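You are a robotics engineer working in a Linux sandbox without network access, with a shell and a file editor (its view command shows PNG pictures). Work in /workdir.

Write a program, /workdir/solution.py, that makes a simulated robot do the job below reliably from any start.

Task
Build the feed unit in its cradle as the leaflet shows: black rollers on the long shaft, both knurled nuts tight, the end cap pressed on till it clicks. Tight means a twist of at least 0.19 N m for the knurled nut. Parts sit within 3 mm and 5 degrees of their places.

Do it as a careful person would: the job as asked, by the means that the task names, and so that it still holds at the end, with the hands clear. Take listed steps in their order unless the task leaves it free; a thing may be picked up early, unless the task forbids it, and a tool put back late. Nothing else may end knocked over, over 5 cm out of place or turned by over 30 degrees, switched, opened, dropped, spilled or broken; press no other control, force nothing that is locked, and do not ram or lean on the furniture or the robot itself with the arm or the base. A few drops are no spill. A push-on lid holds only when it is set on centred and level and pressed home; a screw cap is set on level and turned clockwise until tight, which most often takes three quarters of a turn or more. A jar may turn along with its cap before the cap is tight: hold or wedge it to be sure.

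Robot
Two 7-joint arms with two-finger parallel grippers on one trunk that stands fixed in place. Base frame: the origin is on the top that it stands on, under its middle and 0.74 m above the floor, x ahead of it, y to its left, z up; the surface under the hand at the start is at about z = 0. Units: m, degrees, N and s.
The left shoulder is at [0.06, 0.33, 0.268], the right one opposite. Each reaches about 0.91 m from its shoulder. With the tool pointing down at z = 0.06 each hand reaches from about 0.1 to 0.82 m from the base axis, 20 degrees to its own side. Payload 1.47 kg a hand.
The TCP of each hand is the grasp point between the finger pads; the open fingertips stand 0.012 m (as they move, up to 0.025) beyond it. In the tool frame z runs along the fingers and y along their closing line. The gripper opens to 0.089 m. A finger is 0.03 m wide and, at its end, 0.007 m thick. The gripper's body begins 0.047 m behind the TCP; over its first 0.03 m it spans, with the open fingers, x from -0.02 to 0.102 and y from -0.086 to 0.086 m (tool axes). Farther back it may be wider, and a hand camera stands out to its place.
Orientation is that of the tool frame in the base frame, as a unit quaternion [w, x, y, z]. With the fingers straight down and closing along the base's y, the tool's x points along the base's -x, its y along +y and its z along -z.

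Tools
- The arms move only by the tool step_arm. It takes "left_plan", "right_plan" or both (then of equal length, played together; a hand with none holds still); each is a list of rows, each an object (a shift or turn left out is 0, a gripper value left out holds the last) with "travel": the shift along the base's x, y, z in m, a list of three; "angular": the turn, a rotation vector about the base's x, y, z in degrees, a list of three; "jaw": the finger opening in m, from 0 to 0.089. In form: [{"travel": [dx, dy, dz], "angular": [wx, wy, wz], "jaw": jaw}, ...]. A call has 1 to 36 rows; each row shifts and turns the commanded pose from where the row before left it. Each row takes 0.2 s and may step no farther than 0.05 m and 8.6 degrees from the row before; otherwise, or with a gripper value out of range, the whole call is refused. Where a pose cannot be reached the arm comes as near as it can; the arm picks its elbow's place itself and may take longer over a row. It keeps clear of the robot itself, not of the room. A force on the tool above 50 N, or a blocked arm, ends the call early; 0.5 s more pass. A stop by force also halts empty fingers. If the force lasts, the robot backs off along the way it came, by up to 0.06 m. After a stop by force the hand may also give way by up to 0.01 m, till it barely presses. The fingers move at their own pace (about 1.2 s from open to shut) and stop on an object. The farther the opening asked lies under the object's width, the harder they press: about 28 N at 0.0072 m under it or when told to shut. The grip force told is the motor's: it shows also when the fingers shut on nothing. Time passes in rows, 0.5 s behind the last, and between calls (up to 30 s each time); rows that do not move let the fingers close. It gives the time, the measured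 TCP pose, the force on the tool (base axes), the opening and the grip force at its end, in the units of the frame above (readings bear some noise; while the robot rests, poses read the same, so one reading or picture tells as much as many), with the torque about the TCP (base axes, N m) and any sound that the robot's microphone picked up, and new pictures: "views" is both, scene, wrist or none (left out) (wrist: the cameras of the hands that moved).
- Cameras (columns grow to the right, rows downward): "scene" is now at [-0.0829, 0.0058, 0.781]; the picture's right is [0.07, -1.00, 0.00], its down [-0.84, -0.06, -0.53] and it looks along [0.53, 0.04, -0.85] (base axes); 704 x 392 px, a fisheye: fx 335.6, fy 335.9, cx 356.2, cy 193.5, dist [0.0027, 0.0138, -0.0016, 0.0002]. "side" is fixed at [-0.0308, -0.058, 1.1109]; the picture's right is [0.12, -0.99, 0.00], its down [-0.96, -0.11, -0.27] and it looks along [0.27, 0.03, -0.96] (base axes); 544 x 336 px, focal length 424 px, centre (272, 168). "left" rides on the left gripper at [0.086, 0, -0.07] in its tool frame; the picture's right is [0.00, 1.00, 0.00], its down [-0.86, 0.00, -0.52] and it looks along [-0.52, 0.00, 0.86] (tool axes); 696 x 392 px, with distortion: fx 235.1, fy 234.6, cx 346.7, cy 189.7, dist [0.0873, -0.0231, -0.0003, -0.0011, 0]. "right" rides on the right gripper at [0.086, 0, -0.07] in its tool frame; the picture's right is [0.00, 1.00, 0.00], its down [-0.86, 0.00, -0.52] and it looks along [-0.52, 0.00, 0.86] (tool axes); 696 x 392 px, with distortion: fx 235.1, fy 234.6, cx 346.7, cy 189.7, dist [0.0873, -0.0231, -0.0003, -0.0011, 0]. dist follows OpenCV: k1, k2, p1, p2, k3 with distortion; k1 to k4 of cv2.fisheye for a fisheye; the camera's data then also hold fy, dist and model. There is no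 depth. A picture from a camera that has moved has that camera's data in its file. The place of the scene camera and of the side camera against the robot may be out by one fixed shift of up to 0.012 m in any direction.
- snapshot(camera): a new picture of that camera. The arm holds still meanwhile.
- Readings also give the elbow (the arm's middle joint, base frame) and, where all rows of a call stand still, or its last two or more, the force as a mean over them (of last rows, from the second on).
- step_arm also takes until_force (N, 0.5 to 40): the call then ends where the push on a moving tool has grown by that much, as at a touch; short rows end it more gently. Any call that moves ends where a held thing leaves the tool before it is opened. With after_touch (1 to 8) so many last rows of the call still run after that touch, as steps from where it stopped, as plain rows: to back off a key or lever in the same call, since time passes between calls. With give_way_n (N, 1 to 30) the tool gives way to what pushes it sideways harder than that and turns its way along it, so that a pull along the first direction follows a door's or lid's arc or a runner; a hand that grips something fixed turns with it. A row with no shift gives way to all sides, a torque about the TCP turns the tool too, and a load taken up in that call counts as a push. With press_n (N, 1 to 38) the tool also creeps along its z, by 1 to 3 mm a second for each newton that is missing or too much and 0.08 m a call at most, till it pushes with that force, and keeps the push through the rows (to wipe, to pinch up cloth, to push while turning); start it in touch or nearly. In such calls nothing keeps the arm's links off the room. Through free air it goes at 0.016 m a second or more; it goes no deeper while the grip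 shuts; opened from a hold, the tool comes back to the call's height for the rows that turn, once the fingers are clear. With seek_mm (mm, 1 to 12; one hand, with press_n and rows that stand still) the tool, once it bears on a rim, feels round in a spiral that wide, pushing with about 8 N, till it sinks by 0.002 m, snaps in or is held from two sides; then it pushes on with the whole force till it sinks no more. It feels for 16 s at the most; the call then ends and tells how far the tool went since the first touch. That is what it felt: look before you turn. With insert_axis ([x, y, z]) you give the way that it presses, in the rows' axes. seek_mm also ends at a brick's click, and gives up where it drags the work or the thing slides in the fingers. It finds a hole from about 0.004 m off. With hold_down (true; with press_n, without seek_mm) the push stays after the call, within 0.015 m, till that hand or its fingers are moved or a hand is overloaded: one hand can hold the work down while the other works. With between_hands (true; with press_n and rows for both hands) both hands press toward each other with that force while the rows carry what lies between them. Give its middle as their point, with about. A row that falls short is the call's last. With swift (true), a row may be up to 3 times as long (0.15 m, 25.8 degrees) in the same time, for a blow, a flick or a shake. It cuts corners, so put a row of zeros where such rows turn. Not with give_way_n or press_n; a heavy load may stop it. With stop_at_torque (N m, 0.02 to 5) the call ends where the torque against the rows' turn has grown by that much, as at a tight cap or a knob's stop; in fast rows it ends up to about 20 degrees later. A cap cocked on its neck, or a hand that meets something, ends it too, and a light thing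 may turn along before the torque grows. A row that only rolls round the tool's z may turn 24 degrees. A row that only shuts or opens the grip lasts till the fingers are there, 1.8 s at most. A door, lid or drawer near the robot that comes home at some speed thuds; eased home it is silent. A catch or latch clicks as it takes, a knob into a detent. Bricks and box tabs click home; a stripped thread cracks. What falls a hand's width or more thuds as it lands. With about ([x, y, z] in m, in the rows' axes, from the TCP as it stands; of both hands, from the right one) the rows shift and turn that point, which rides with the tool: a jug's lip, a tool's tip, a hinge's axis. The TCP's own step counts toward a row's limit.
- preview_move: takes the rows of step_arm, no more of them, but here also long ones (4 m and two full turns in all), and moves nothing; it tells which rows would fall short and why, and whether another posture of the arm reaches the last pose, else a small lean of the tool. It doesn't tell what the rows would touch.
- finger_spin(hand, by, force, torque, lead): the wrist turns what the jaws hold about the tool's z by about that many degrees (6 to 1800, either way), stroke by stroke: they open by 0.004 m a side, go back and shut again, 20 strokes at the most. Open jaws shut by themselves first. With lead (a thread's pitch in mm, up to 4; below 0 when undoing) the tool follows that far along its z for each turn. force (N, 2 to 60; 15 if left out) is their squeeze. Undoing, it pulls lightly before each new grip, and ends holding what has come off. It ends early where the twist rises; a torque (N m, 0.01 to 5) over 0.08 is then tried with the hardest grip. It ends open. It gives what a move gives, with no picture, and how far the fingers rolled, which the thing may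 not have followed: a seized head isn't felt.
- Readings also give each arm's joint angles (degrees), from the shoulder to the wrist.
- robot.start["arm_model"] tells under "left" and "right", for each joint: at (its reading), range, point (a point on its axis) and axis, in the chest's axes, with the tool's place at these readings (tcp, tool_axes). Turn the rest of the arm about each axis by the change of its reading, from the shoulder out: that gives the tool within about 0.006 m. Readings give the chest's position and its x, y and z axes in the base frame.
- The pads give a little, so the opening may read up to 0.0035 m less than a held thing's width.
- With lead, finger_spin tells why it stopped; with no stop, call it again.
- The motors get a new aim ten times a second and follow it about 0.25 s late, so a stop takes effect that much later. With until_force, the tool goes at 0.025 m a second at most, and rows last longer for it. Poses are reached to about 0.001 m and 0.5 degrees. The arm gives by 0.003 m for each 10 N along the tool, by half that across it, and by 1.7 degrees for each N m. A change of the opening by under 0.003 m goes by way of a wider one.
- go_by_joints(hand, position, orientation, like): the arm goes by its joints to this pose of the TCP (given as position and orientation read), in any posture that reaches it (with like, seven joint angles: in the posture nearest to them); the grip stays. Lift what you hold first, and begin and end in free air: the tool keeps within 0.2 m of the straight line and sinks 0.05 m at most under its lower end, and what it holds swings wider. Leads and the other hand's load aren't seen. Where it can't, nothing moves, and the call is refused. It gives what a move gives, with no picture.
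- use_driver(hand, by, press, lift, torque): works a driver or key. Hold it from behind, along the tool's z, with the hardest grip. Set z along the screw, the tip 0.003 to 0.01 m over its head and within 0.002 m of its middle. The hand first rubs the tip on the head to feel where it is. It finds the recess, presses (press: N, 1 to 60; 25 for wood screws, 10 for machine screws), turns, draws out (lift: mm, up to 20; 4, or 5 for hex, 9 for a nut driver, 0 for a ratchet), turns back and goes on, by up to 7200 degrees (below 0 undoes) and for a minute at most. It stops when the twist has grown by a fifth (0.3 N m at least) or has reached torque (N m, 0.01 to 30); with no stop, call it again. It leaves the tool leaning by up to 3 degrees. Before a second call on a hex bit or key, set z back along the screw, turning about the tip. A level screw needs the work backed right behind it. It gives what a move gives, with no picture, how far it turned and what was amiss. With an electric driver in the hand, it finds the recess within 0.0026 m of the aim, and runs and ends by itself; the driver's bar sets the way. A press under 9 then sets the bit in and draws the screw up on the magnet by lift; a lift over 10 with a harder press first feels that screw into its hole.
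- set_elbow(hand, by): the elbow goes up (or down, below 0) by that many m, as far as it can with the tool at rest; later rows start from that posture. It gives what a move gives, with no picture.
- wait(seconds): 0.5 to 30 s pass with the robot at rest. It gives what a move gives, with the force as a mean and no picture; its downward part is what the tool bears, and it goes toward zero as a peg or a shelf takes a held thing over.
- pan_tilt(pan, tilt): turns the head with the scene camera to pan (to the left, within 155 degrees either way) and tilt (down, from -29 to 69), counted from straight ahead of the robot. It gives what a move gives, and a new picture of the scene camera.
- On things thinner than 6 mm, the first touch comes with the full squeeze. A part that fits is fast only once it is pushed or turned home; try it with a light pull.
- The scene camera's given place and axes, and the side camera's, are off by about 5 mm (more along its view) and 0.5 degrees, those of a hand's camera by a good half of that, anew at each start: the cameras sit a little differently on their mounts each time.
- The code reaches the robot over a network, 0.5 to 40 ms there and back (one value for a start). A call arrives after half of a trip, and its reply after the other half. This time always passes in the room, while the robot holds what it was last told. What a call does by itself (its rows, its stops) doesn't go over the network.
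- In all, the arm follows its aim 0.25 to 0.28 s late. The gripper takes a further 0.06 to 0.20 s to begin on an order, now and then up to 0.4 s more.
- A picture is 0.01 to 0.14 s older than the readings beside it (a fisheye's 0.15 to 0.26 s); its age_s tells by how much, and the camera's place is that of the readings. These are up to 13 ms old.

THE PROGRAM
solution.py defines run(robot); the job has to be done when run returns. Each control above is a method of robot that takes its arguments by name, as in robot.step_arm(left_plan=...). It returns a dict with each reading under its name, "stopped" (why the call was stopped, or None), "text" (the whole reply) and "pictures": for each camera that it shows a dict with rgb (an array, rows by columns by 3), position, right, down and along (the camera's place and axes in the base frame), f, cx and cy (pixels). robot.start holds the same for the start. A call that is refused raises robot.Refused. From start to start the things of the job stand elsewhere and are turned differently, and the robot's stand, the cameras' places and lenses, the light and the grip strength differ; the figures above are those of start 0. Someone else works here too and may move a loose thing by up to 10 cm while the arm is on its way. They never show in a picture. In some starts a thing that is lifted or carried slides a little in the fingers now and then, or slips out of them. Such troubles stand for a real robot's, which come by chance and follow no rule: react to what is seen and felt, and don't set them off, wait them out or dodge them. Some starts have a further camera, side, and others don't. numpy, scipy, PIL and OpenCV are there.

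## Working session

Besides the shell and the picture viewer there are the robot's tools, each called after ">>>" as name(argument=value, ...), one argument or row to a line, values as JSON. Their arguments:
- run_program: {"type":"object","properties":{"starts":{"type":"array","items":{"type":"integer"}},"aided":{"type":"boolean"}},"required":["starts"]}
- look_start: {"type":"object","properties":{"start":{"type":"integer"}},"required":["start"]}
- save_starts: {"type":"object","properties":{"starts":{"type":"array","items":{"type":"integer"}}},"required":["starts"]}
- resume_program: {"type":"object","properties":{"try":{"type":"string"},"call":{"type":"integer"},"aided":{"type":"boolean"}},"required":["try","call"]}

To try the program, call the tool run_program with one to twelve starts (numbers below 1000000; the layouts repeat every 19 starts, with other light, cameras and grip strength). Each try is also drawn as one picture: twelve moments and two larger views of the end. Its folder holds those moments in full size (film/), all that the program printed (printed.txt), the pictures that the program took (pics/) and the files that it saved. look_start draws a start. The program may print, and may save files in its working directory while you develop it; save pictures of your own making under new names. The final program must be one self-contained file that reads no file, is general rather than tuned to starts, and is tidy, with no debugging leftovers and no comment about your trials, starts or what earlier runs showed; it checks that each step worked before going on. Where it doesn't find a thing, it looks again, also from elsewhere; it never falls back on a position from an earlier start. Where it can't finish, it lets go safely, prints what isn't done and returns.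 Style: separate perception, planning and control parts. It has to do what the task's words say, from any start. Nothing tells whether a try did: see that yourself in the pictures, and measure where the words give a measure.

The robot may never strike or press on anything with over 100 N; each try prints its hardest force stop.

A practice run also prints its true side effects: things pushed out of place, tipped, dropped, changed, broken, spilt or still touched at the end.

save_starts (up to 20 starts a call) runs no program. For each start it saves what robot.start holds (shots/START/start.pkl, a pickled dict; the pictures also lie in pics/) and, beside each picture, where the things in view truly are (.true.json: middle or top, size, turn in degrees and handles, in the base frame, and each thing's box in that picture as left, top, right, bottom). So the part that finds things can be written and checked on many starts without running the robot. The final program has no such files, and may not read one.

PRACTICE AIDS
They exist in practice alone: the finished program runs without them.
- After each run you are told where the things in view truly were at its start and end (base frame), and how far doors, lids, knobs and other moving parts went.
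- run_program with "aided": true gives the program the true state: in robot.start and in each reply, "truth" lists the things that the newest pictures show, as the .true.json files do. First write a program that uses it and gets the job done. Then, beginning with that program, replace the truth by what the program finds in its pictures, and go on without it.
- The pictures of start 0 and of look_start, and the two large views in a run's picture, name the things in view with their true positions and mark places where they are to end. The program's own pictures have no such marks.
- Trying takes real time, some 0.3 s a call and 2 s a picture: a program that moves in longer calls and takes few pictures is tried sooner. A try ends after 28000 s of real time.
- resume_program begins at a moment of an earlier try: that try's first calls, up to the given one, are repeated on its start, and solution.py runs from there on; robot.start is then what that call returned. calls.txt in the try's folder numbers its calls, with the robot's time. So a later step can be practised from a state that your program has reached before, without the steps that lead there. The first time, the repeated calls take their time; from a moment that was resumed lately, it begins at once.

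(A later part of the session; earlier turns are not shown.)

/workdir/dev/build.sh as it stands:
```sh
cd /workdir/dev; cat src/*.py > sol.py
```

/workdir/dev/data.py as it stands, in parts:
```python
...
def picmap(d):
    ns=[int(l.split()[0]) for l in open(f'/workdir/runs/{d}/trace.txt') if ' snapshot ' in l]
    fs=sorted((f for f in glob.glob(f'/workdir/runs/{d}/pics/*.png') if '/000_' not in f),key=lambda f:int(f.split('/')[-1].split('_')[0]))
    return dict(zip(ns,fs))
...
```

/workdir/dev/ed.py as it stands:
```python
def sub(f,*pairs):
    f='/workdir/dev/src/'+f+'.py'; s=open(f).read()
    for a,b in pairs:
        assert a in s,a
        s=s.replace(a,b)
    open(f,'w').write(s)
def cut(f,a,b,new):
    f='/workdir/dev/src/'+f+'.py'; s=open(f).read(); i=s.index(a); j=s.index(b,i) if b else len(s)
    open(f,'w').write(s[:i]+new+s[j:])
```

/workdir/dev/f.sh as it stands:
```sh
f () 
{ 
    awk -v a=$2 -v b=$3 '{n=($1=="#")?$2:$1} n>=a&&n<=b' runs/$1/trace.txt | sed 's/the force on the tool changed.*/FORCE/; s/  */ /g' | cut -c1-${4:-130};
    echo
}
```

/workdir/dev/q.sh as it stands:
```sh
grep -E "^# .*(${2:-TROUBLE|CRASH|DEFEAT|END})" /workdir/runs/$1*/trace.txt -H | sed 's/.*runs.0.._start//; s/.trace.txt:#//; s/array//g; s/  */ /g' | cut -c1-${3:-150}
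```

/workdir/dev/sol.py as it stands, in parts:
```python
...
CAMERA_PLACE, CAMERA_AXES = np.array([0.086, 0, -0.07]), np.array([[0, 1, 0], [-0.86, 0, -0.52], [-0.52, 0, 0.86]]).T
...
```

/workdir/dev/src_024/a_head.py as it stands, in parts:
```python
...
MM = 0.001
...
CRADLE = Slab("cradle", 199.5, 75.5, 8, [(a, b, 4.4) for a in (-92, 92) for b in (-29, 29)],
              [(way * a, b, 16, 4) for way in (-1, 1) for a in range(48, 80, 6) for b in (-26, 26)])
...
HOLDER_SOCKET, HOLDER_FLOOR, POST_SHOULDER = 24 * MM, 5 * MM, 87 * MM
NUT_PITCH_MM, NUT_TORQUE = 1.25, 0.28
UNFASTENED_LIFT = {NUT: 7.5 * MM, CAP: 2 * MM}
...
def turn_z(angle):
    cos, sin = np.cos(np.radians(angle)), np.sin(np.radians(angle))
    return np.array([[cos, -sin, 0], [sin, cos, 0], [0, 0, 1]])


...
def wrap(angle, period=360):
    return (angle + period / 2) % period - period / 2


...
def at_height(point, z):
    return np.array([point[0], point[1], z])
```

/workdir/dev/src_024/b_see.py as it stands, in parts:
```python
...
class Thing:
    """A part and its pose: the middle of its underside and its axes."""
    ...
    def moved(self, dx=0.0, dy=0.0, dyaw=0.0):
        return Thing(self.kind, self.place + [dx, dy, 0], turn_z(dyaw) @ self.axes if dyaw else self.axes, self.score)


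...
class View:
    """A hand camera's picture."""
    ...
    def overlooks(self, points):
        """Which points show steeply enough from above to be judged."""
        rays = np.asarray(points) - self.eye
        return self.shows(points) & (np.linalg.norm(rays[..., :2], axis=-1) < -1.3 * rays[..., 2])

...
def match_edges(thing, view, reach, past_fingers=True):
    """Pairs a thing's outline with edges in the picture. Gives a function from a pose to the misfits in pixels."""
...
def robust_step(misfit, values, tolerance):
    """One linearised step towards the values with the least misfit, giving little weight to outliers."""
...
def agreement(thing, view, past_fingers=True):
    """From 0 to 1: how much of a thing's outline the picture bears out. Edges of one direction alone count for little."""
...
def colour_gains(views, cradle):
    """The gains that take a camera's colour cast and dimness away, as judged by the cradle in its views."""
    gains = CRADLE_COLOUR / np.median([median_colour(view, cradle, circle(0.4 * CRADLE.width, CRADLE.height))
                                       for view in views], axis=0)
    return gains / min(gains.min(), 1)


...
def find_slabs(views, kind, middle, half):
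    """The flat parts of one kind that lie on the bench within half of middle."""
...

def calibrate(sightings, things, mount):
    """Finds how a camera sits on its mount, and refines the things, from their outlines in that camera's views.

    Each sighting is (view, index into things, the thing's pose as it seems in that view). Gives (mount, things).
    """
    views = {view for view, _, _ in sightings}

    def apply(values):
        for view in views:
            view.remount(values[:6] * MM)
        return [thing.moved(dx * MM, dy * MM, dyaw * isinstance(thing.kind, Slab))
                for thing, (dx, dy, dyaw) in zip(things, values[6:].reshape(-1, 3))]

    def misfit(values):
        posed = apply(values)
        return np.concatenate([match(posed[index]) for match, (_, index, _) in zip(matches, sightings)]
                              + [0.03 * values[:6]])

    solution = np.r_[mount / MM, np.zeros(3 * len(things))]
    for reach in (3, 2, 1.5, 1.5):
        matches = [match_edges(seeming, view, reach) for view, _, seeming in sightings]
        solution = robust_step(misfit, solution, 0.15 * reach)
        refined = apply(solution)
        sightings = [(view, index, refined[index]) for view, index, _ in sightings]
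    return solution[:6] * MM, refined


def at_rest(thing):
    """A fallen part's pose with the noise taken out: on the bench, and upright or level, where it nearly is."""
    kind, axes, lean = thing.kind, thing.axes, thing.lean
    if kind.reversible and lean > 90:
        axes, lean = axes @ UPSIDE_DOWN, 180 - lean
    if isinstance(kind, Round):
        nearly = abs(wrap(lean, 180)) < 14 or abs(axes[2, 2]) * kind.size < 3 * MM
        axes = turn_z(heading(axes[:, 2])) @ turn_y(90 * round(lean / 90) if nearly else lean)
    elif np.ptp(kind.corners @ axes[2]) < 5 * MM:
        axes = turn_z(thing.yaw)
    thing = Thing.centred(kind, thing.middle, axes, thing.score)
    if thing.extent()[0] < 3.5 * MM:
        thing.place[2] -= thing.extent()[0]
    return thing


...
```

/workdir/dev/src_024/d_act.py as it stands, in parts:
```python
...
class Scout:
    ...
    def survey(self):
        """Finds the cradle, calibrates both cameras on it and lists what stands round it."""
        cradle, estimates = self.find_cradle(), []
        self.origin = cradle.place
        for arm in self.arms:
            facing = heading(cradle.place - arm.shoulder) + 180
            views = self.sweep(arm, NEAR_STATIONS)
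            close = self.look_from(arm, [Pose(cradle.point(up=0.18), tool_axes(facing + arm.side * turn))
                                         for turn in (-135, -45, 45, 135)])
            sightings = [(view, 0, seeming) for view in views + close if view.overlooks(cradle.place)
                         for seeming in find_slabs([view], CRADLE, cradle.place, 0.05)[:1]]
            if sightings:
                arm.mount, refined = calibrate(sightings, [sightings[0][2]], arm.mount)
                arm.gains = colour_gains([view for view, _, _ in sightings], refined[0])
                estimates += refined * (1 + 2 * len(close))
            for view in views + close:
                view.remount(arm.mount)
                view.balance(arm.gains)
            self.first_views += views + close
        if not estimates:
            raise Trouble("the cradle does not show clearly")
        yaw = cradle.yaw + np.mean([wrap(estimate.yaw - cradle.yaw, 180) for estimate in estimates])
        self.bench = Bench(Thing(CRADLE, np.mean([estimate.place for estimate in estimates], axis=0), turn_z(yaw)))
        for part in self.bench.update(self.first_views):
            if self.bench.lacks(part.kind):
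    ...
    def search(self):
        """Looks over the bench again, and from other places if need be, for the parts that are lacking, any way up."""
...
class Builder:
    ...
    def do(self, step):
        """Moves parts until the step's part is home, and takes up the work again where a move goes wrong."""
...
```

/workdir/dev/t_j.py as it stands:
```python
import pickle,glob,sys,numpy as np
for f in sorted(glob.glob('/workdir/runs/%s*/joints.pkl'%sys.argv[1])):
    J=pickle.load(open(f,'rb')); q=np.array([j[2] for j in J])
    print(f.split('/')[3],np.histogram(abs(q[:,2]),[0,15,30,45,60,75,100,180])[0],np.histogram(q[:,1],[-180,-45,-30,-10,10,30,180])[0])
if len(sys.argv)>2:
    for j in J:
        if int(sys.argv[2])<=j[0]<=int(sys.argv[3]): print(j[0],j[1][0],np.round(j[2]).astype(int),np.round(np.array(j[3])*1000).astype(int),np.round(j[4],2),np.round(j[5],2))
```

View /workdir/pics/m.png

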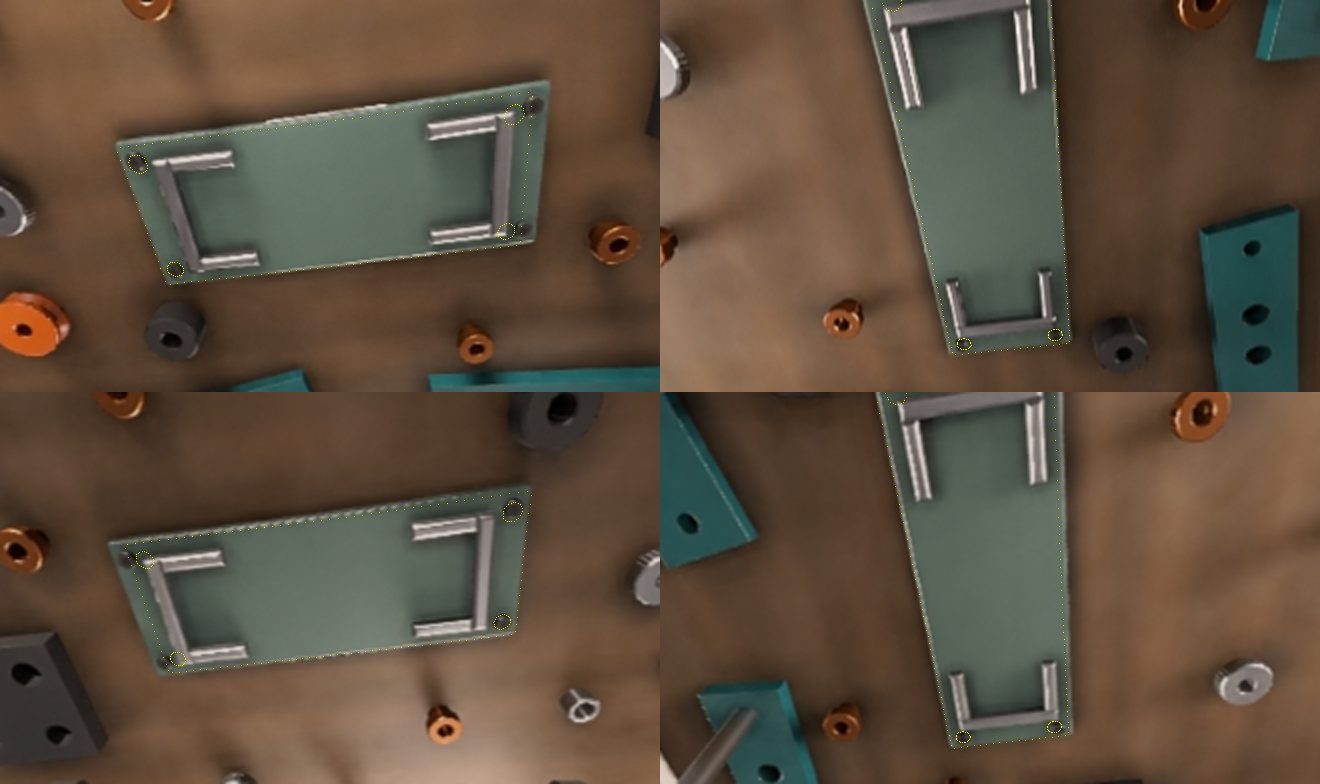

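```bash
cd /workdir; cat > dev/t_res.py <<'E'
import re,glob,collections,sys,numpy as np
for f in sorted(glob.glob('/workdir/runs/%s*/trace.txt'%sys.argv[1])):
    D=collections.defaultdict(list)
    for l in open(f):
        m=re.match(r'# \d+ TAKE \d+ .* (left|right) ',l)
        if m: arm=m[1]
        m=re.match(r'# (\d+) SEEN take (.*?) \[(.*?)\] (\S+) true \[(.*)\]',l)
        if m and float(m[4])>0.17: D[arm].append(np.hypot(*(np.array(m[3].split(),float)[:2]-np.array(m[5].split(),float)[:2])))
    print(f.split('/')[3],*['%s n%d med %.1f max %.1f'%(a[0],len(v),np.median(v),max(v)) for a,v in sorted(D.items())],sep=' | ')
E
python dev/t_res.py '02[14]'
```

```text
021_start38 | l n7 med 0.5 max 0.9 | r n6 med 1.1 max 1.6
021_start39 | l n10 med 0.6 max 1.4 | r n11 med 0.9 max 1.5
021_start40 | l n10 med 0.5 max 0.8 | r n7 med 0.9 max 1.0
021_start41 | r n22 med 0.7 max 126.6
021_start42 | l n13 med 0.7 max 1.3 | r n9 med 0.5 max 0.9
021_start44 | r n2 med 0.6 max 0.6
021_start46 | l n1 med 0.5 max 0.5 | r n4 med 0.9 max 1.6
021_start47 | l n2 med 0.5 max 0.5 | r n26 med 0.6 max 1.2
021_start51 | l n11 med 0.6 max 1.4 | r n11 med 0.5 max 0.8
021_start52 | l n8 med 0.5 max 1.3 | r n14 med 0.8 max 1.7
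021_start55
021_start56 | r n22 med 0.5 max 1.4
024_start57 | l n11 med 0.6 max 2.2 | r n13 med 0.9 max 2.2
024_start60 | r n16 med 0.8 max 1.4
024_start62 | r n13 med 1.2 max 1.9
024_start63 | l n8 med 0.5 max 1.2 | r n12 med 1.0 max 1.8
024_start64 | l n8 med 0.7 max 1.7 | r n22 med 0.6 max 1.3
024_start65 | l n5 med 1.2 max 1.3 | r n18 med 0.6 max 3.6
024_start66 | r n21 med 0.6 max 1.6
024_start67 | l n5 med 0.5 max 1.3 | r n14 med 1.2 max 2.2
024_start69 | l n8 med 0.7 max 1.2 | r n13 med 1.0 max 1.5
024_start72 | l n6 med 0.5 max 2.9 | r n21 med 0.7 max 1.4
024_start73 | l n7 med 0.7 max 1.1 | r n11 med 0.8 max 1.5
024_start75 | l n6 med 0.7 max 0.9 | r n17 med 4.2 max 5.3
```

```bash
cd /workdir/dev; python - <<'E'
from ed import *
cut('b_see','def calibrate(','def at_rest(','''def calibrate(views, near):
    """Finds how a camera sits on its mount from the cradle's outline in its views.

    Gives the mount, the cradle and the views that show it, or None if fewer than two do.
    """
    def remount(mount):
        for view in views:
            view.remount(mount)

    def sightings(mount):
        remount(mount)
        return {view: seeming for view in views if view.overlooks(near) for seeming in find_slabs([view], CRADLE, near, 0.05)[:1]}

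    def cradle_for(values):
        remount(values[:6] * MM)
        return Thing(CRADLE, at_height(values[6:8] * MM, 0), turn_z(values[8]))

    def misfit(values):
        cradle = cradle_for(values)
        return np.concatenate([match(cradle) for match in matches] + [0.03 * values[:6]])

    guesses = [np.array([0, 0, forward * MM, 0, 0, 0]) for forward in (0, -7, 7, -14, 14)]
    for _ in range(2):
        mount, seen = max(((guess, sightings(guess)) for guess in guesses),
                          key=lambda pair: sum(seeming.score for seeming in pair[1].values()))
        if len(seen) < 2:
            return None
        first = next(iter(seen.values()))
        solution = np.r_[mount / MM, first.place[:2] / MM, first.yaw]
        seen = {view: seeming.moved(dyaw=180 * (abs(wrap(seeming.yaw - first.yaw)) > 90)) for view, seeming in seen.items()}
        remount(mount)
        for reach in (3, 2, 1.5, 1.5):
            matches = [match_edges(seeming, view, reach) for view, seeming in seen.items()]
            solution = robust_step(misfit, solution, 0.15 * reach)
            seen = dict.fromkeys(seen, cradle_for(solution))
        guesses = [solution[:6] * MM]
    return guesses[0], cradle_for(solution), list(seen)


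''')
cut('d_act','            sightings = [(view, 0, seeming)','            for view in views + close:\n                view.remount','''            found = calibrate(views + close, cradle.place)
            if found:
                arm.mount, refined, showing = found
                arm.gains = colour_gains(showing, refined)
                estimates += [refined] * (1 + 2 * len(close))
''')
E
sh build.sh; cat > t_c2.py <<'E'
import sys,re,time; from data import *; from sol import *
def survey_views(d):
    end=[int(l.split()[1]) for l in open(f'/workdir/runs/{d}/trace.txt') if 'SURVEY' in l][0]
    V={'left':[],'right':[]}; last=None
    for n,f in picmap(d).items():
        if n<=min(end,86): V[f.split('_')[-1][:-4]].append(View(pic(d,n)))
    return V
if __name__=='__main__':
  for p in sys.argv[1:]:
   for d in sorted(glob.glob('/workdir/runs/%s*'%p)):
    d=d.split('/')[-1]; V=survey_views(d); first=V['right'].pop(0); t0=time.time()
    l=[l for l in open(f'/workdir/runs/{d}/trace.txt') if 'SURVEY' in l][0]
    old=dict(zip(['right','left'],[np.array(eval(m)) for m in re.findall(r'array\((.*?)\)',l)])); c=np.array(re.search(r'\[(.*?)\]',l)[1].split(),float)*MM
    for h in V:
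        r=calibrate(V[h],c+[.003,.004,0])
        if r: print(d[-2:],h[0],len(r[2]),len(V[h]),np.round(r[0]*1000,1),'d%.1f'%abs(r[0]*1000-old[h]).max(),np.round(r[1].place[:2]*1000,1),'%.2f'%np.mean([agreement(r[1],v) for v in r[2]]),'t%.0f'%(time.time()-t0))
        else: print(d,h,'NONE',len(V[h]))
E
OMP_NUM_THREADS=1 python t_c2.py 024 > /tmp/a.txt & OMP_NUM_THREADS=1 python t_c2.py 022 > /tmp/b.txt; wait; cat /tmp/a.txt /tmp/b.txt | sed 's/  */ /g'
```

```text
57 l 8 9 [-1.5 0.4 4.6 -1.1 -0.1 4.1] d0.0 [322.5 -24.8] 0.59 t3
57 r 8 9 [-1.3 -0. -0.2 -0.7 3.7 -4.5] d0.0 [321.8 -24.3] 0.60 t5
60 l 2 4 [ 1.8 2.9 -0.8 4.6 -0.6 -0.6] d0.4 [ 321.9 -325.4] 0.59 t1
60 r 8 9 [-0.1 0.8 -0.1 1.5 -0.8 7. ] d0.0 [ 322.2 -325.6] 0.59 t3
62 l 2 4 [ 2.3 -0.2 -0.5 -1.5 -0.3 -0.3] d0.1 [ 321.8 -325.7] 0.62 t1
62 r 8 9 [-1.3 -0.2 -1.8 -1.1 3.5 3.8] d0.1 [ 322.6 -324.9] 0.58 t3
63 l 8 9 [ 0.7 -0.9 5.2 5.1 5.2 1.5] d0.4 [ 321.5 -125.2] 0.60 t3
63 r 8 9 [ 4.7 4.7 0.2 3.6 7.4 -3.4] d0.1 [ 321.5 -125.7] 0.59 t6
64 l 8 9 [-0.7 1.8 -1.1 -1.3 -8.1 0.1] d0.0 [ 322.3 -125.2] 0.59 t3
64 r 8 9 [-2.2 -1.7 -4.1 -6.8 7.3 0.9] d0.0 [ 323. -125.3] 0.57 t6
65 l 8 9 [ 0.2 -1.1 1.9 0.9 1.4 1.1] d0.0 [321.9 -25.1] 0.60 t3
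65 r 8 9 [ -0.6 1.1 -10.4 -1. 3.8 0.5] d1.0 [322.7 -25. ] 0.61 t5
66 l 7 9 [-1.2 -0.3 2.1 -1.8 -2.2 6.3] d0.0 [ 322.3 -224.6] 0.64 t4
66 r 8 9 [ 0.4 -1. -9.8 0.9 1.9 0.9] d0.5 [ 321.8 -225. ] 0.62 t6
67 l 8 9 [ 3.6 2.2 -5.5 -6.7 0.8 -3.5] d2.6 [321.8 -24.7] 0.57 t3
67 r 8 9 [-1.8 1.8 0.9 5.9 4.3 -0.9] d0.0 [321.1 -24.2] 0.56 t6
69 l 8 9 [ 1.7 -0.2 -5.1 -1.7 2.5 0. ] d0.2 [272.4 -74.9] 0.62 t3
69 r 8 9 [ 3.3 -4.3 0.9 5.5 0. -4.9] d0.0 [272. -74.5] 0.61 t5
72 l 8 9 [-4.1 0.3 -2.1 -0.2 -5.3 2.6] d0.0 [271.9 -75.1] 0.59 t3
72 r 8 9 [ 2.5 0.1 -6.5 -3. 4.4 -3.9] d0.1 [272.5 -75.6] 0.60 t5
73 l 8 9 [-1. -2.4 -6.8 2.5 0.6 2.9] d0.1 [322.7 -25.4] 0.60 t3
73 r 8 9 [-2.9 -0.4 -6.1 -0.8 3.8 -6. ] d0.1 [322.5 -25.7] 0.59 t6
75 l 8 9 [ 1.3 2.5 -3.5 0.4 3.6 2. ] d0.1 [ 321.7 -125.1] 0.53 t3
75 r 8 9 [-1. -0.2 11.3 -6.2 7. -1.8] d14.8 [ 322.3 -124.7] 0.51 t5
38 l 8 9 [ 0.4 1.2 -2.1 -0.2 -1.2 -1.4] d0.0 [322. -25.4] 0.59 t3
38 r 8 9 [-3.5 3.2 1.6 -0.2 4.8 -0.2] d0.1 [321.8 -24.7] 0.59 t5
41 l 2 4 [ 3.8 -1. -0.3 -5.8 -3.7 -2.4] d0.1 [ 322. -326.2] 0.61 t1
41 r 8 9 [-0. 1.2 2.5 0.9 3.4 -1.8] d0.0 [ 322.3 -324.2] 0.63 t3
43 l 2 4 [ 3. -6.1 2.2 -17. 1.3 1. ] d3.3 [ 322.9 -326.2] 0.57 t1
43 r 8 9 [-1.6 1.8 4.1 1.9 4.8 1.6] d0.1 [ 322. -324.6] 0.61 t3
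44 l 8 9 [ 3.2 2.5 -0.5 -7. -4.7 -7.2] d0.0 [ 321.8 -124.7] 0.61 t4
44 r 8 9 [-2.5 -1. 0.8 4.6 4.1 0.2] d0.0 [ 322.6 -124.3] 0.61 t8
45 l 8 9 [ 3.8 2.9 0.6 2.4 -0.4 -1.2] d0.0 [ 321.7 -125.5] 0.61 t3
45 r 8 9 [-1. 3.1 2.4 -5.3 6.3 -0. ] d0.0 [ 321.7 -126. ] 0.62 t6
46 l 8 9 [-1.5 -0.1 -3.3 0.7 -0.4 3.1] d0.1 [322.3 -25.2] 0.58 t3
46 r 8 9 [0.3 1.9 2.7 0.5 3.9 4.1] d0.1 [321.8 -25.1] 0.59 t5
48 l 13 15 [ 1.9 0.9 0. -1.6 -0.2 1.9] d1.3 [322. -24.9] 0.56 t5
48 r 9 11 [ 1.3 -1.1 -2. -0.7 2.7 -0.1] d0.5 [321.3 -25.1] 0.58 t8
49 l 8 9 [-1.4 3.4 -4.6 -3. 2.6 5.2] d0.1 [322.3 -25.1] 0.59 t3
49 r 8 9 [ 1.3 1.7 3.3 2.5 0.6 -3.4] d0.1 [322. -24.2] 0.56 t6
50 l 8 9 [ 1.8 -0.5 -0.9 -6.6 0.8 10.1] d0.0 [272.6 -75.3] 0.61 t3
50 r 8 9 [ 1.1 0.8 -1.6 4. -0.3 4.2] d0.0 [272.6 -74.5] 0.62 t5
53 l 8 9 [-1.2 2.9 -0.3 -4.2 3. -0.1] d0.0 [272.3 -75. ] 0.61 t3
53 r 8 9 [-0.4 -1.1 -7. 0. 2.8 -2.7] d0.1 [272.2 -75.5] 0.60 t5
54 l 8 9 [ 3.2 1.2 -1.1 -2.8 2.8 1.3] d0.0 [322.4 -25. ] 0.61 t3
54 r 8 9 [ 0.1 -2.3 -3.5 1.2 2.6 -0.7] d0.1 [322.7 -24.4] 0.61 t6
55 l 8 9 [ 0.1 0.5 -1.1 7.7 4.9 3.3] d0.1 [322.2 -25.4] 0.53 t3
55 r 8 9 [-4. -0.3 -0.8 -0.6 -0.6 -1.8] d0.4 [321.9 -25.8] 0.52 t5
```

```bash
cd /workdir/dev; cat > x5.py <<'E'
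from t_c2 import *
import sol,inspect
src=inspect.getsource(sol.calibrate)
def variant(n):
    g=dict(vars(sol)); exec(src.replace('[0.03 * values[:6]]',f'[0.01 * values[:6] * [1.5,1.5,0.8,1,1,1]] * {n}'),g); return g['calibrate']
Vs={n:variant(n) for n in (9,200,800)}
for d in sys.argv[1:]:
    d='024_start'+d; V=survey_views(d); V['right'].pop(0)
    l=[l for l in open(f'/workdir/runs/{d}/trace.txt') if 'SURVEY' in l][0]; c=np.array(re.search(r'\[(.*?)\]',l)[1].split(),float)*MM
    for h in V:
        full=calibrate(V[h],c)[0]; P=(np.array([0,0,0.02])-CAMERA_PLACE)@CAMERA_AXES
        err=lambda m:np.linalg.norm(((m-full)[:3]+np.cross((m-full)[3:],P))[:2])*1000
        print(d[-2:],h[0],'all',[round(err(f(V[h],c)[0]),1) for f in Vs.values()],'two',[round(err(f(V[h][1:3],c)[0]),1) for f in [calibrate,*Vs.values()]])
E
OMP_NUM_THREADS=1 python x5.py 57 63 64 65 > /tmp/a.txt & OMP_NUM_THREADS=1 python x5.py 67 69 72 75 > /tmp/b.txt; wait; cat /tmp/a.txt /tmp/b.txt | sed 's/np.float64//g'
```

```text
57 l all [(0.0), (0.0), (0.1)] two [(0.9), (0.9), (0.3), (0.8)]
57 r all [(0.0), (0.0), (0.1)] two [(1.5), (1.5), (0.7), (0.5)]
63 l all [(0.0), (0.1), (0.2)] two [(2.2), (2.3), (1.5), (1.4)]
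63 r all [(0.0), (0.1), (0.3)] two [(3.9), (3.8), (2.1), (1.9)]
64 l all [(0.0), (0.1), (0.3)] two [(1.3), (1.1), (0.8), (1.1)]
64 r all [(0.0), (0.1), (0.6)] two [(5.5), (5.3), (0.9), (2.1)]
65 l all [(0.0), (0.0), (0.1)] two [(5.1), (4.9), (1.5), (0.9)]
65 r all [(0.0), (0.1), (0.2)] two [(0.4), (0.3), (1.0), (1.4)]
67 l all [(0.0), (0.1), (0.3)] two [(2.8), (2.6), (0.9), (1.4)]
67 r all [(0.0), (0.2), (0.5)] two [(4.1), (3.9), (2.4), (2.0)]
69 l all [(0.0), (0.0), (0.1)] two [(2.2), (2.2), (1.1), (0.4)]Traceback (most recent call last):
  File "/workdir/dev/x5.py", line 13, in <module>
    print(d[-2:],h[0],'all',[round(err(f(V[h],c)[0]),1) for f in Vs.values()],'two',[round(err(f(V[h][1:3],c)[0]),1) for f in [calibrate,*Vs.values()]])
                                                                                               ~~~~~~~~~~~~~~^^^
TypeError: 'NoneType' object is not subscriptable
```

```bash
cd /workdir/dev; python - <<'E'
from ed import *
sub('b_see',("[0.03 * values[:6]])","250 * [values[:6] / MOUNT_SPREAD / 25])"))
sub('a_head',("NUT_PITCH_MM,","MOUNT_SPREAD = np.array([2.7, 2.7, 5, 4, 4, 4])  # how a hand camera's seat varies, in mm and milliradians\nNUT_PITCH_MM,"))
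E
cd ..; sh dev/q.sh 024_start62 "TAKE|TROUBLE|EXAM|DROP|SEEN (take|fit)" 150 | awk '$2>225'; sh dev/q.sh 024_start73 "TAKE|TROUBLE|EXAM|DROP|SEEN (take|fit)" 150 | awk '$2>225 && $2<450';  sh dev/q.sh 024_start57 "TAKE|TROUBLE|EXAM|DROP|SEEN (take|fit)|DOWN" 150 | awk '$2>215 && $2<490'
```

```text
62 227 SEEN take long shaft [0.1 1.2 0. ] 0.45 true [ 0. 0.6 -0.3 0. ]
62 233 DROP long shaft 15 21
62 235 TROUBLE the long shaft slipped out of the fingers
62 304 EXAM long shaft [ 374. -351. 8.] 0.22 -> [ 381. -336. 8.] lean 86 score 0.29 true [ 0.1 0.1 -0.5 86. ]
62 304 TAKE 3 long shaft right aside cost 4.9 [ 404. -277. 4.] lean 86 tilt 32 32 roll 251 267 t 485.9
62 309 SEEN take long shaft [-0.9 -1.5 0. ] 0.38 true [ 0.1 0.1 -0. 86. ]
62 333 EXAM long shaft [ 423. -245. 7.] 0.38 -> [ 362. -287. 19.] lean 103 score 0.09 true [152.3 28.4 -14.4 90. ]
62 392 EXAM long shaft [ 524. -296. 8.] 0.18 -> [ 514. -260. 6.] lean 90 score 0.21 true [ 0.1 1.1 -1.1 90. ]
62 392 TAKE 3 long shaft right fit cost 3.0 [ 503. -198. 5.] lean 90 tilt 8 -82 roll 90 81 t 686.3
62 402 SEEN take long shaft [1. 2.1 0. ] 0.49 true [ 0.1 1.1 -0. 90. ]
62 412 SEEN fit long shaft [1.1 0.6 0. ] 0.37 true [0.1 0.1 0.3 0. ]
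62 425 TAKE 4 short shaft right fit cost 0.5 [392. -75. 5.] lean 0 tilt 0 0 roll 102 102 t 753.2
62 430 SEEN take short shaft [0.4 1.1 0. ] 0.43 true [-0. 0.6 0. 0. ]
62 435 DROP short shaft 13 19
62 437 TROUBLE the short shaft slipped out of the fingers
62 492 EXAM short shaft [ 411. -222. 6.] 0.32 -> [ 410. -224. 6.] lean 90 score 0.21 true [ 0.6 1. -0.5 90. ]
62 492 TAKE 4 short shaft right fit cost 1.5 [ 404. -173. 5.] lean 90 tilt -10 80 roll 267 155 t 864.7
62 502 SEEN take short shaft [0.8 0.9 0. ] 0.41 true [ 0.6 1. -0. 90. ]
62 515 SEEN fit short shaft [-5.9 4.7 0. ] 0.38 true [-1.7 1.8 -0.3 4. ]
62 515 TROUBLE it has slid in the fingers
62 517 TROUBLE the short shaft slipped out of the fingers
62 575 EXAM short shaft [ 269. -381. 14.] 0.21 -> [ 269. -380. 17.] lean 105 score 0.23 true [ -0.3 -1.1 -0.5 105. ]
62 575 TAKE 4 short shaft right aside cost 2.2 [ 318. -375. 31.] lean 105 tilt 8 24 roll 200 225 t 1027.3
62 580 SEEN take short shaft [ 0.3 -0.1 0. ] 0.41 true [ -0.3 -1.1 -0.3 105. ]
62 585 TROUBLE the short shaft slipped out of the fingers
62 645 EXAM short shaft [ 139. -417. 5.] 0.40 -> [ 140. -417. 5.] lean 90 score 0.26 true [-0.6 -0.2 -0.2 90. ]
62 645 TROUBLE no hand can take it where it is
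62 705 EXAM short shaft [ 139. -417. 5.] 0.40 -> [ 139. -417. 5.] lean 89 score 0.26 true [-0.3 -0.4 -0.1 90. ]
62 705 TROUBLE no hand can take it where it is
73 227 TAKE 4 short shaft left fit cost 0.5 [393. 226. 5.] lean 0 tilt 0 0 roll 157 155 t 318.5
73 232 SEEN take short shaft [-1.5 0.6 0. ] 0.31 true [-1. -0. 0. 0.]
73 237 DROP short shaft 19 21
73 239 TROUBLE the short shaft slipped out of the fingers
73 299 TROUBLE no hand can take it where it is
73 342 TROUBLE no hand can take it where it is
73 397 EXAM short shaft [294. -71. 18.] 0.15 -> [266. -22. 15.] lean 77 score 0.23 true [ -0.7 0.9 -0.4 103. ]
73 397 TAKE 4 short shaft right fit cost 3.5 [224. 5. 4.] lean 77 tilt -10 -87 roll 92 224 t 583.2
73 402 SEEN take short shaft [-0.1 -0.1 0. ] 0.36 true [ -0.7 0.9 -0.7 103. ]
73 415 SEEN fit short shaft [-0. -1.5 0. ] 0.32 true [ -0.4 0.5 -0.5 180. ]
73 428 TAKE 5 spacer sleeve right fit cost 0.6 [198. 29. 0.] lean 0 tilt 0 0 roll 251 249 t 653.1
73 433 SEEN take spacer sleeve [0.1 0.2 0. ] 0.38 true [-0.6 0.3 0. 0. ]
73 444 SEEN fit spacer sleeve [ 0.3 -0.4 0. ] 0.28 true [-0.3 1.1 0.3 0. ]
57 217 SEEN take long shaft [-0.6 -0.1 0. ] 0.42 true [-1.1 -0.5 -0.3 0. ]
57 220 DROP long shaft 5 19
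57 222 TROUBLE the long shaft slipped out of the fingers
57 278 EXAM white roller [423. 66. 10.] 0.73 -> [422. 66. 10.] lean 1 score 0.52 true [-0.3 -0.4 0.1 0. ]
57 290 EXAM long shaft [466. 133. 6.] 0.38 -> [465. 132. 5.] lean 90 score 0.35 true [ 0.8 0.2 -0.4 90. ]
57 290 TAKE 3 long shaft right fit cost 1.2 [461. 195. 5.] lean 90 tilt -10 80 roll 228 328 t 463.2
57 295 SEEN take long shaft [ 0.1 -0.2 0. ] 0.53 true [ 0.8 0.2 -0. 90. ]
57 302 SEEN fit long shaft [4.9 2.6 0. ] 0.29 true [ 0.1 -0.1 -0. 0. ]
57 302 TROUBLE it has slid in the fingers
57 322 EXAM long shaft [464. 131. 5.] 0.53 -> [464. 132. 6.] lean 90 score 0.33 true [ 0.4 0.2 -0.7 90. ]
57 322 TAKE 3 long shaft right fit cost 1.4 [459. 195. 5.] lean 90 tilt 8 -82 roll 49 148 t 535.9
57 329 SEEN take long shaft [-0.4 2.3 0. ] 0.45 true [ 0.4 0.2 -0. 90. ]
57 336 SEEN fit long shaft [2.5 0.9 0. ] 0.41 true [0.8 0.6 1.5 1. ]
57 339 DOWN [ 0.25 -0.31 31.53] False
57 341 DOWN [ 3.44 -2.02 26.05] True
57 343 DOWN [ 4.09 -1.78 25.89] False
57 345 DOWN [ 7.05 -3.06 25.88] True
57 370 TROUBLE it does not show in its place
57 442 EXAM flanged bush [129. 7. 9.] 0.50 -> [129. 7. 9.] lean 2 score 0.48 true [-0.2 0.3 -0.3 0. ]
57 454 EXAM long shaft [276. 12. 7.] 0.17 -> [241. -14. 9.] lean 94 score 0.28 true [-0.7 -0.3 -0.6 94. ]
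57 454 TAKE 3 long shaft left fit cost 1.0 [296. 17. 13.] lean 94 tilt 8 -86 roll 93 203 t 771.3
57 459 SEEN take long shaft [1.2 0.8 0. ] 0.40 true [-0.7 -0.3 -0.4 94. ]
57 465 SEEN fit long shaft [ 0.2 -0.1 0. ] 0.43 true [0.4 0.1 0.8 0. ]
57 473 DOWN [ 0.37 -0.6 8.76] True
57 483 TAKE 4 short shaft left fit cost 0.5 [393. 226. 5.] lean 0 tilt 0 0 roll 157 155 t 843.2
57 488 SEEN take short shaft [-0.4 -0.3 0. ] 0.38 true [-0.8 -0.5 0. 0. ]
```

```bash
cd /workdir; bash -c '. dev/f.sh; f 024_start57 333 350 150; f 024_start62 503 518; f 024_start62 580 586; f 024_start62 313 322'; python dev/t_j.py 024_start57 334 347 | tail -n +2
```

```text
334 575.7 step r 25 [300.8 -16.3 171.5] [0.4, 0.2, -0.2] 0.0076 
336 snapshot {'camera': 'right'}
# 336 SEEN fit long shaft [2.5 0.9 0. ] 0.41 true [0.8 0.6 1.5 1. ]
337 578.7 step r 1 {'until_force': 6} [300.2 -15.9 148.7] [-0.6, 0.2, 0.2] 0.0076 
338 579.4 step r 1 [300.5 -16.2 145.9] [0.0, -0.2, -0.8] 0.0076 
339 584.4 step r 22 {'until_force': 2.8} [300.3 -16.3 144.7] [-0.4, -0.7, 0.1] 0.0076 
# 339 DOWN [ 0.25 -0.31 31.53] False
340 585.7 step r 9 {'press_n': 2.8} [303.8 -18. 144.2] [0.2, 0.4, -1.2] 0.0076 the arm was blocked (forearm on the robot's body); the comma 
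# 340 STIR [ 3.02 -2.17 30.88]
341 587.5 step r 21 {'until_force': 6} [303.9 -17.9 139.3] [-0.1, 0.2, 0.0] 0.0076 the arm was blocked (arm near the robot's body); the command 
# 341 DOWN [ 3.44 -2.02 26.05] True
342 588.8 step r 9 {'press_n': 2.8} [304.4 -17.4 139.3] [-0.3, 0.0, -0.3] 0.0076 the arm was blocked (arm near the robot's body); the command 
# 342 STIR [ 3.9 -1.32 26.05]
343 592.5 step r 16 {'until_force': 6} [304.4 -17.8 139.1] [-0.5, -0.6, 3.4] 0.0076 
# 343 DOWN [ 4.09 -1.78 25.89] False
344 594.1 step r 9 {'press_n': 2.8} [306.1 -19. 139.3] [-0.2, 1.0, 0.2] 0.0076 the arm was blocked (forearm on the robot's body); the comma 
# 344 STIR [ 5.54 -3.31 26.02]
345 595.4 step r 16 {'until_force': 6} [307.3 -18.8 139.1] [0.9, -0.3, -1.3] 0.0076 FORCE
# 345 DOWN [ 7.05 -3.06 25.88] True
346 596.6 step r 1 [307.2 -18.8 139. ] [0.5, 0.9, -0.8] 0.0153 
348 605.1 step r 36 [ 89.9 -678.6 348.7] [0.4, 0.7, 0.1] 0.089 
350 606.7 step r 1 [ 88.5 -678. 348.6] [-0.4, -0.3, -0.5] 0.089 

503 903.2 step r 1 [ 416.6 -266.1 49. ] [0.6, -0.2, 0.3] 0.0184 
504 904.6 step r 1 {'until_force': 6} [ 415.8 -266.4 27.6] [0.2, 0.0, 1.7] 0.0184 
505 905.3 step r 1 [ 416. -265.8 29. ] [0.2, 0.2, -0.7] 0.0184 
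506 906.0 step r 1 [ 417.5 -265.9 27.9] [0.2, 0.2, 0.4] 0.0184 
507 906.8 step r 1 [ 417.3 -265.9 27.8] [-1.7, -0.4, 0.2] 0.0184 
508 907.5 step r 1 [ 416.8 -267.3 28.7] [0.2, 0.9, 0.6] 0.0184 
509 908.3 step r 1 [ 417.3 -266.1 28.6] [0.4, 0.2, 0.1] 0.0184 
510 909.0 step r 1 [ 416.3 -265.5 28.6] [-0.3, -0.2, 0.3] 0.0184 
511 910.4 step r 1 [ 416.3 -265.8 29.4] [-0.2, 0.4, 1.5] 0.008 
513 917.7 step r 30 [ 344.4 -353. 172.1] [-0.8, -0.7, -0.4] 0.008 
515 snapshot {'camera': 'right'}
# 515 SEEN fit short shaft [-5.9 4.7 0. ] 0.38 true [-1.7 1.8 -0.3 4. ]
# 515 TROUBLE it has slid in the fingers
517 921.2 step r 30 [ 362.4 -366.5 205.8] [-0.2, 0.7, 0.7] 0.0 the held thing left the tool; the commanded pose is now the 
# 517 TROUBLE the short shaft slipped out of the fingers
# 517 SEARCH ['short shaft']

580 snapshot {'camera': 'right'}
# 580 SEEN take short shaft [ 0.3 -0.1 0. ] 0.41 true [ -0.3 -1.1 -0.3 105. ]
581 1048.9 step r 1 [ 262.5 -381.5 64.9] [-0.4, -1.5, 0.4] 0.0177 
582 1050.7 step r 1 {'until_force': 6} [ 262.6 -380.6 32.9] [0.5, 0.2, 0.0] 0.0177 
583 1052.0 step r 1 [ 262.7 -380.6 32.9] [-0.1, -0.3, 0.5] 0.0101 
585 1055.3 step r 24 [ 327.1 -355.8 162.6] [0.1, 0.6, -0.4] 0.0 the held thing left the tool; the commanded pose is now the thud, 
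# 585 TROUBLE the short shaft slipped out of the fingers
# 585 SEARCH ['short shaft']

313 515.3 step r 1 [ 378.8 -340.7 29.6] [0.5, -1.6, -0.3] 0.0182 
314 516.0 step r 1 [ 378.1 -341. 30.7] [2.3, 0.5, 0.5] 0.0182 
315 517.4 step r 1 [ 377.7 -341.2 30.5] [0.2, 0.4, 0.0] 0.0099 
317 520.5 step r 11 [ 423.1 -248.1 56.7] [-0.4, 0.9, 0.3] 0.0099 
318 521.2 step r 1 {'until_force': 6} [ 424.2 -249.5 55.1] [0.0, 0.4, -1.4] 0.0099 
319 521.9 step r 1 [ 422.7 -249.1 55.8] [0.3, 1.0, -0.9] 0.0099 
320 527.7 step r 25 {'until_force': 2.8} [ 423.8 -248.9 29.3] [-0.8, -0.1, 1.3] 0.0099 FORCE
321 528.9 step r 1 [ 423.8 -248.8 29.5] [1.0, 0.2, 0.7] 0.0181 

334 r [123  39 -29 160  72 -69  19] [301 -16 172] [-0.11  0.74  0.13  0.65] [-0.04 -0.13  0.47]
337 r [138  52 -38 159  75 -56  28] [300 -16 149] [-0.11  0.74  0.13  0.65] [-0.1  -0.13  0.42]
338 r [139  53 -39 159  75 -54  29] [300 -16 146] [-0.11  0.74  0.13  0.65] [-0.11 -0.14  0.41]
339 r [139  53 -38 159  75 -54  29] [300 -16 145] [-0.11  0.74  0.13  0.65] [-0.12 -0.14  0.41]
340 r [141  55 -40 159  76 -52  30] [304 -18 144] [-0.11  0.74  0.12  0.65] [-0.12 -0.14  0.4 ]
341 r [137  54 -38 158  76 -54  30] [304 -18 139] [-0.11  0.74  0.12  0.65] [-0.11 -0.13  0.4 ]
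342 r [137  54 -38 158  75 -54  30] [304 -17 139] [-0.11  0.74  0.12  0.65] [-0.11 -0.13  0.4 ]
343 r [137  54 -38 158  76 -55  30] [304 -18 139] [-0.11  0.74  0.12  0.65] [-0.11 -0.13  0.4 ]
344 r [138  55 -39 158  76 -53  30] [306 -19 139] [-0.11  0.74  0.12  0.65] [-0.11 -0.13  0.4 ]
345 r [137  54 -38 158  75 -55  30] [307 -19 139] [-0.11  0.74  0.12  0.65] [-0.11 -0.13  0.4 ]
346 r [137  54 -38 158  75 -55  30] [307 -19 139] [-0.11  0.74  0.12  0.65] [-0.11 -0.13  0.4 ]
```

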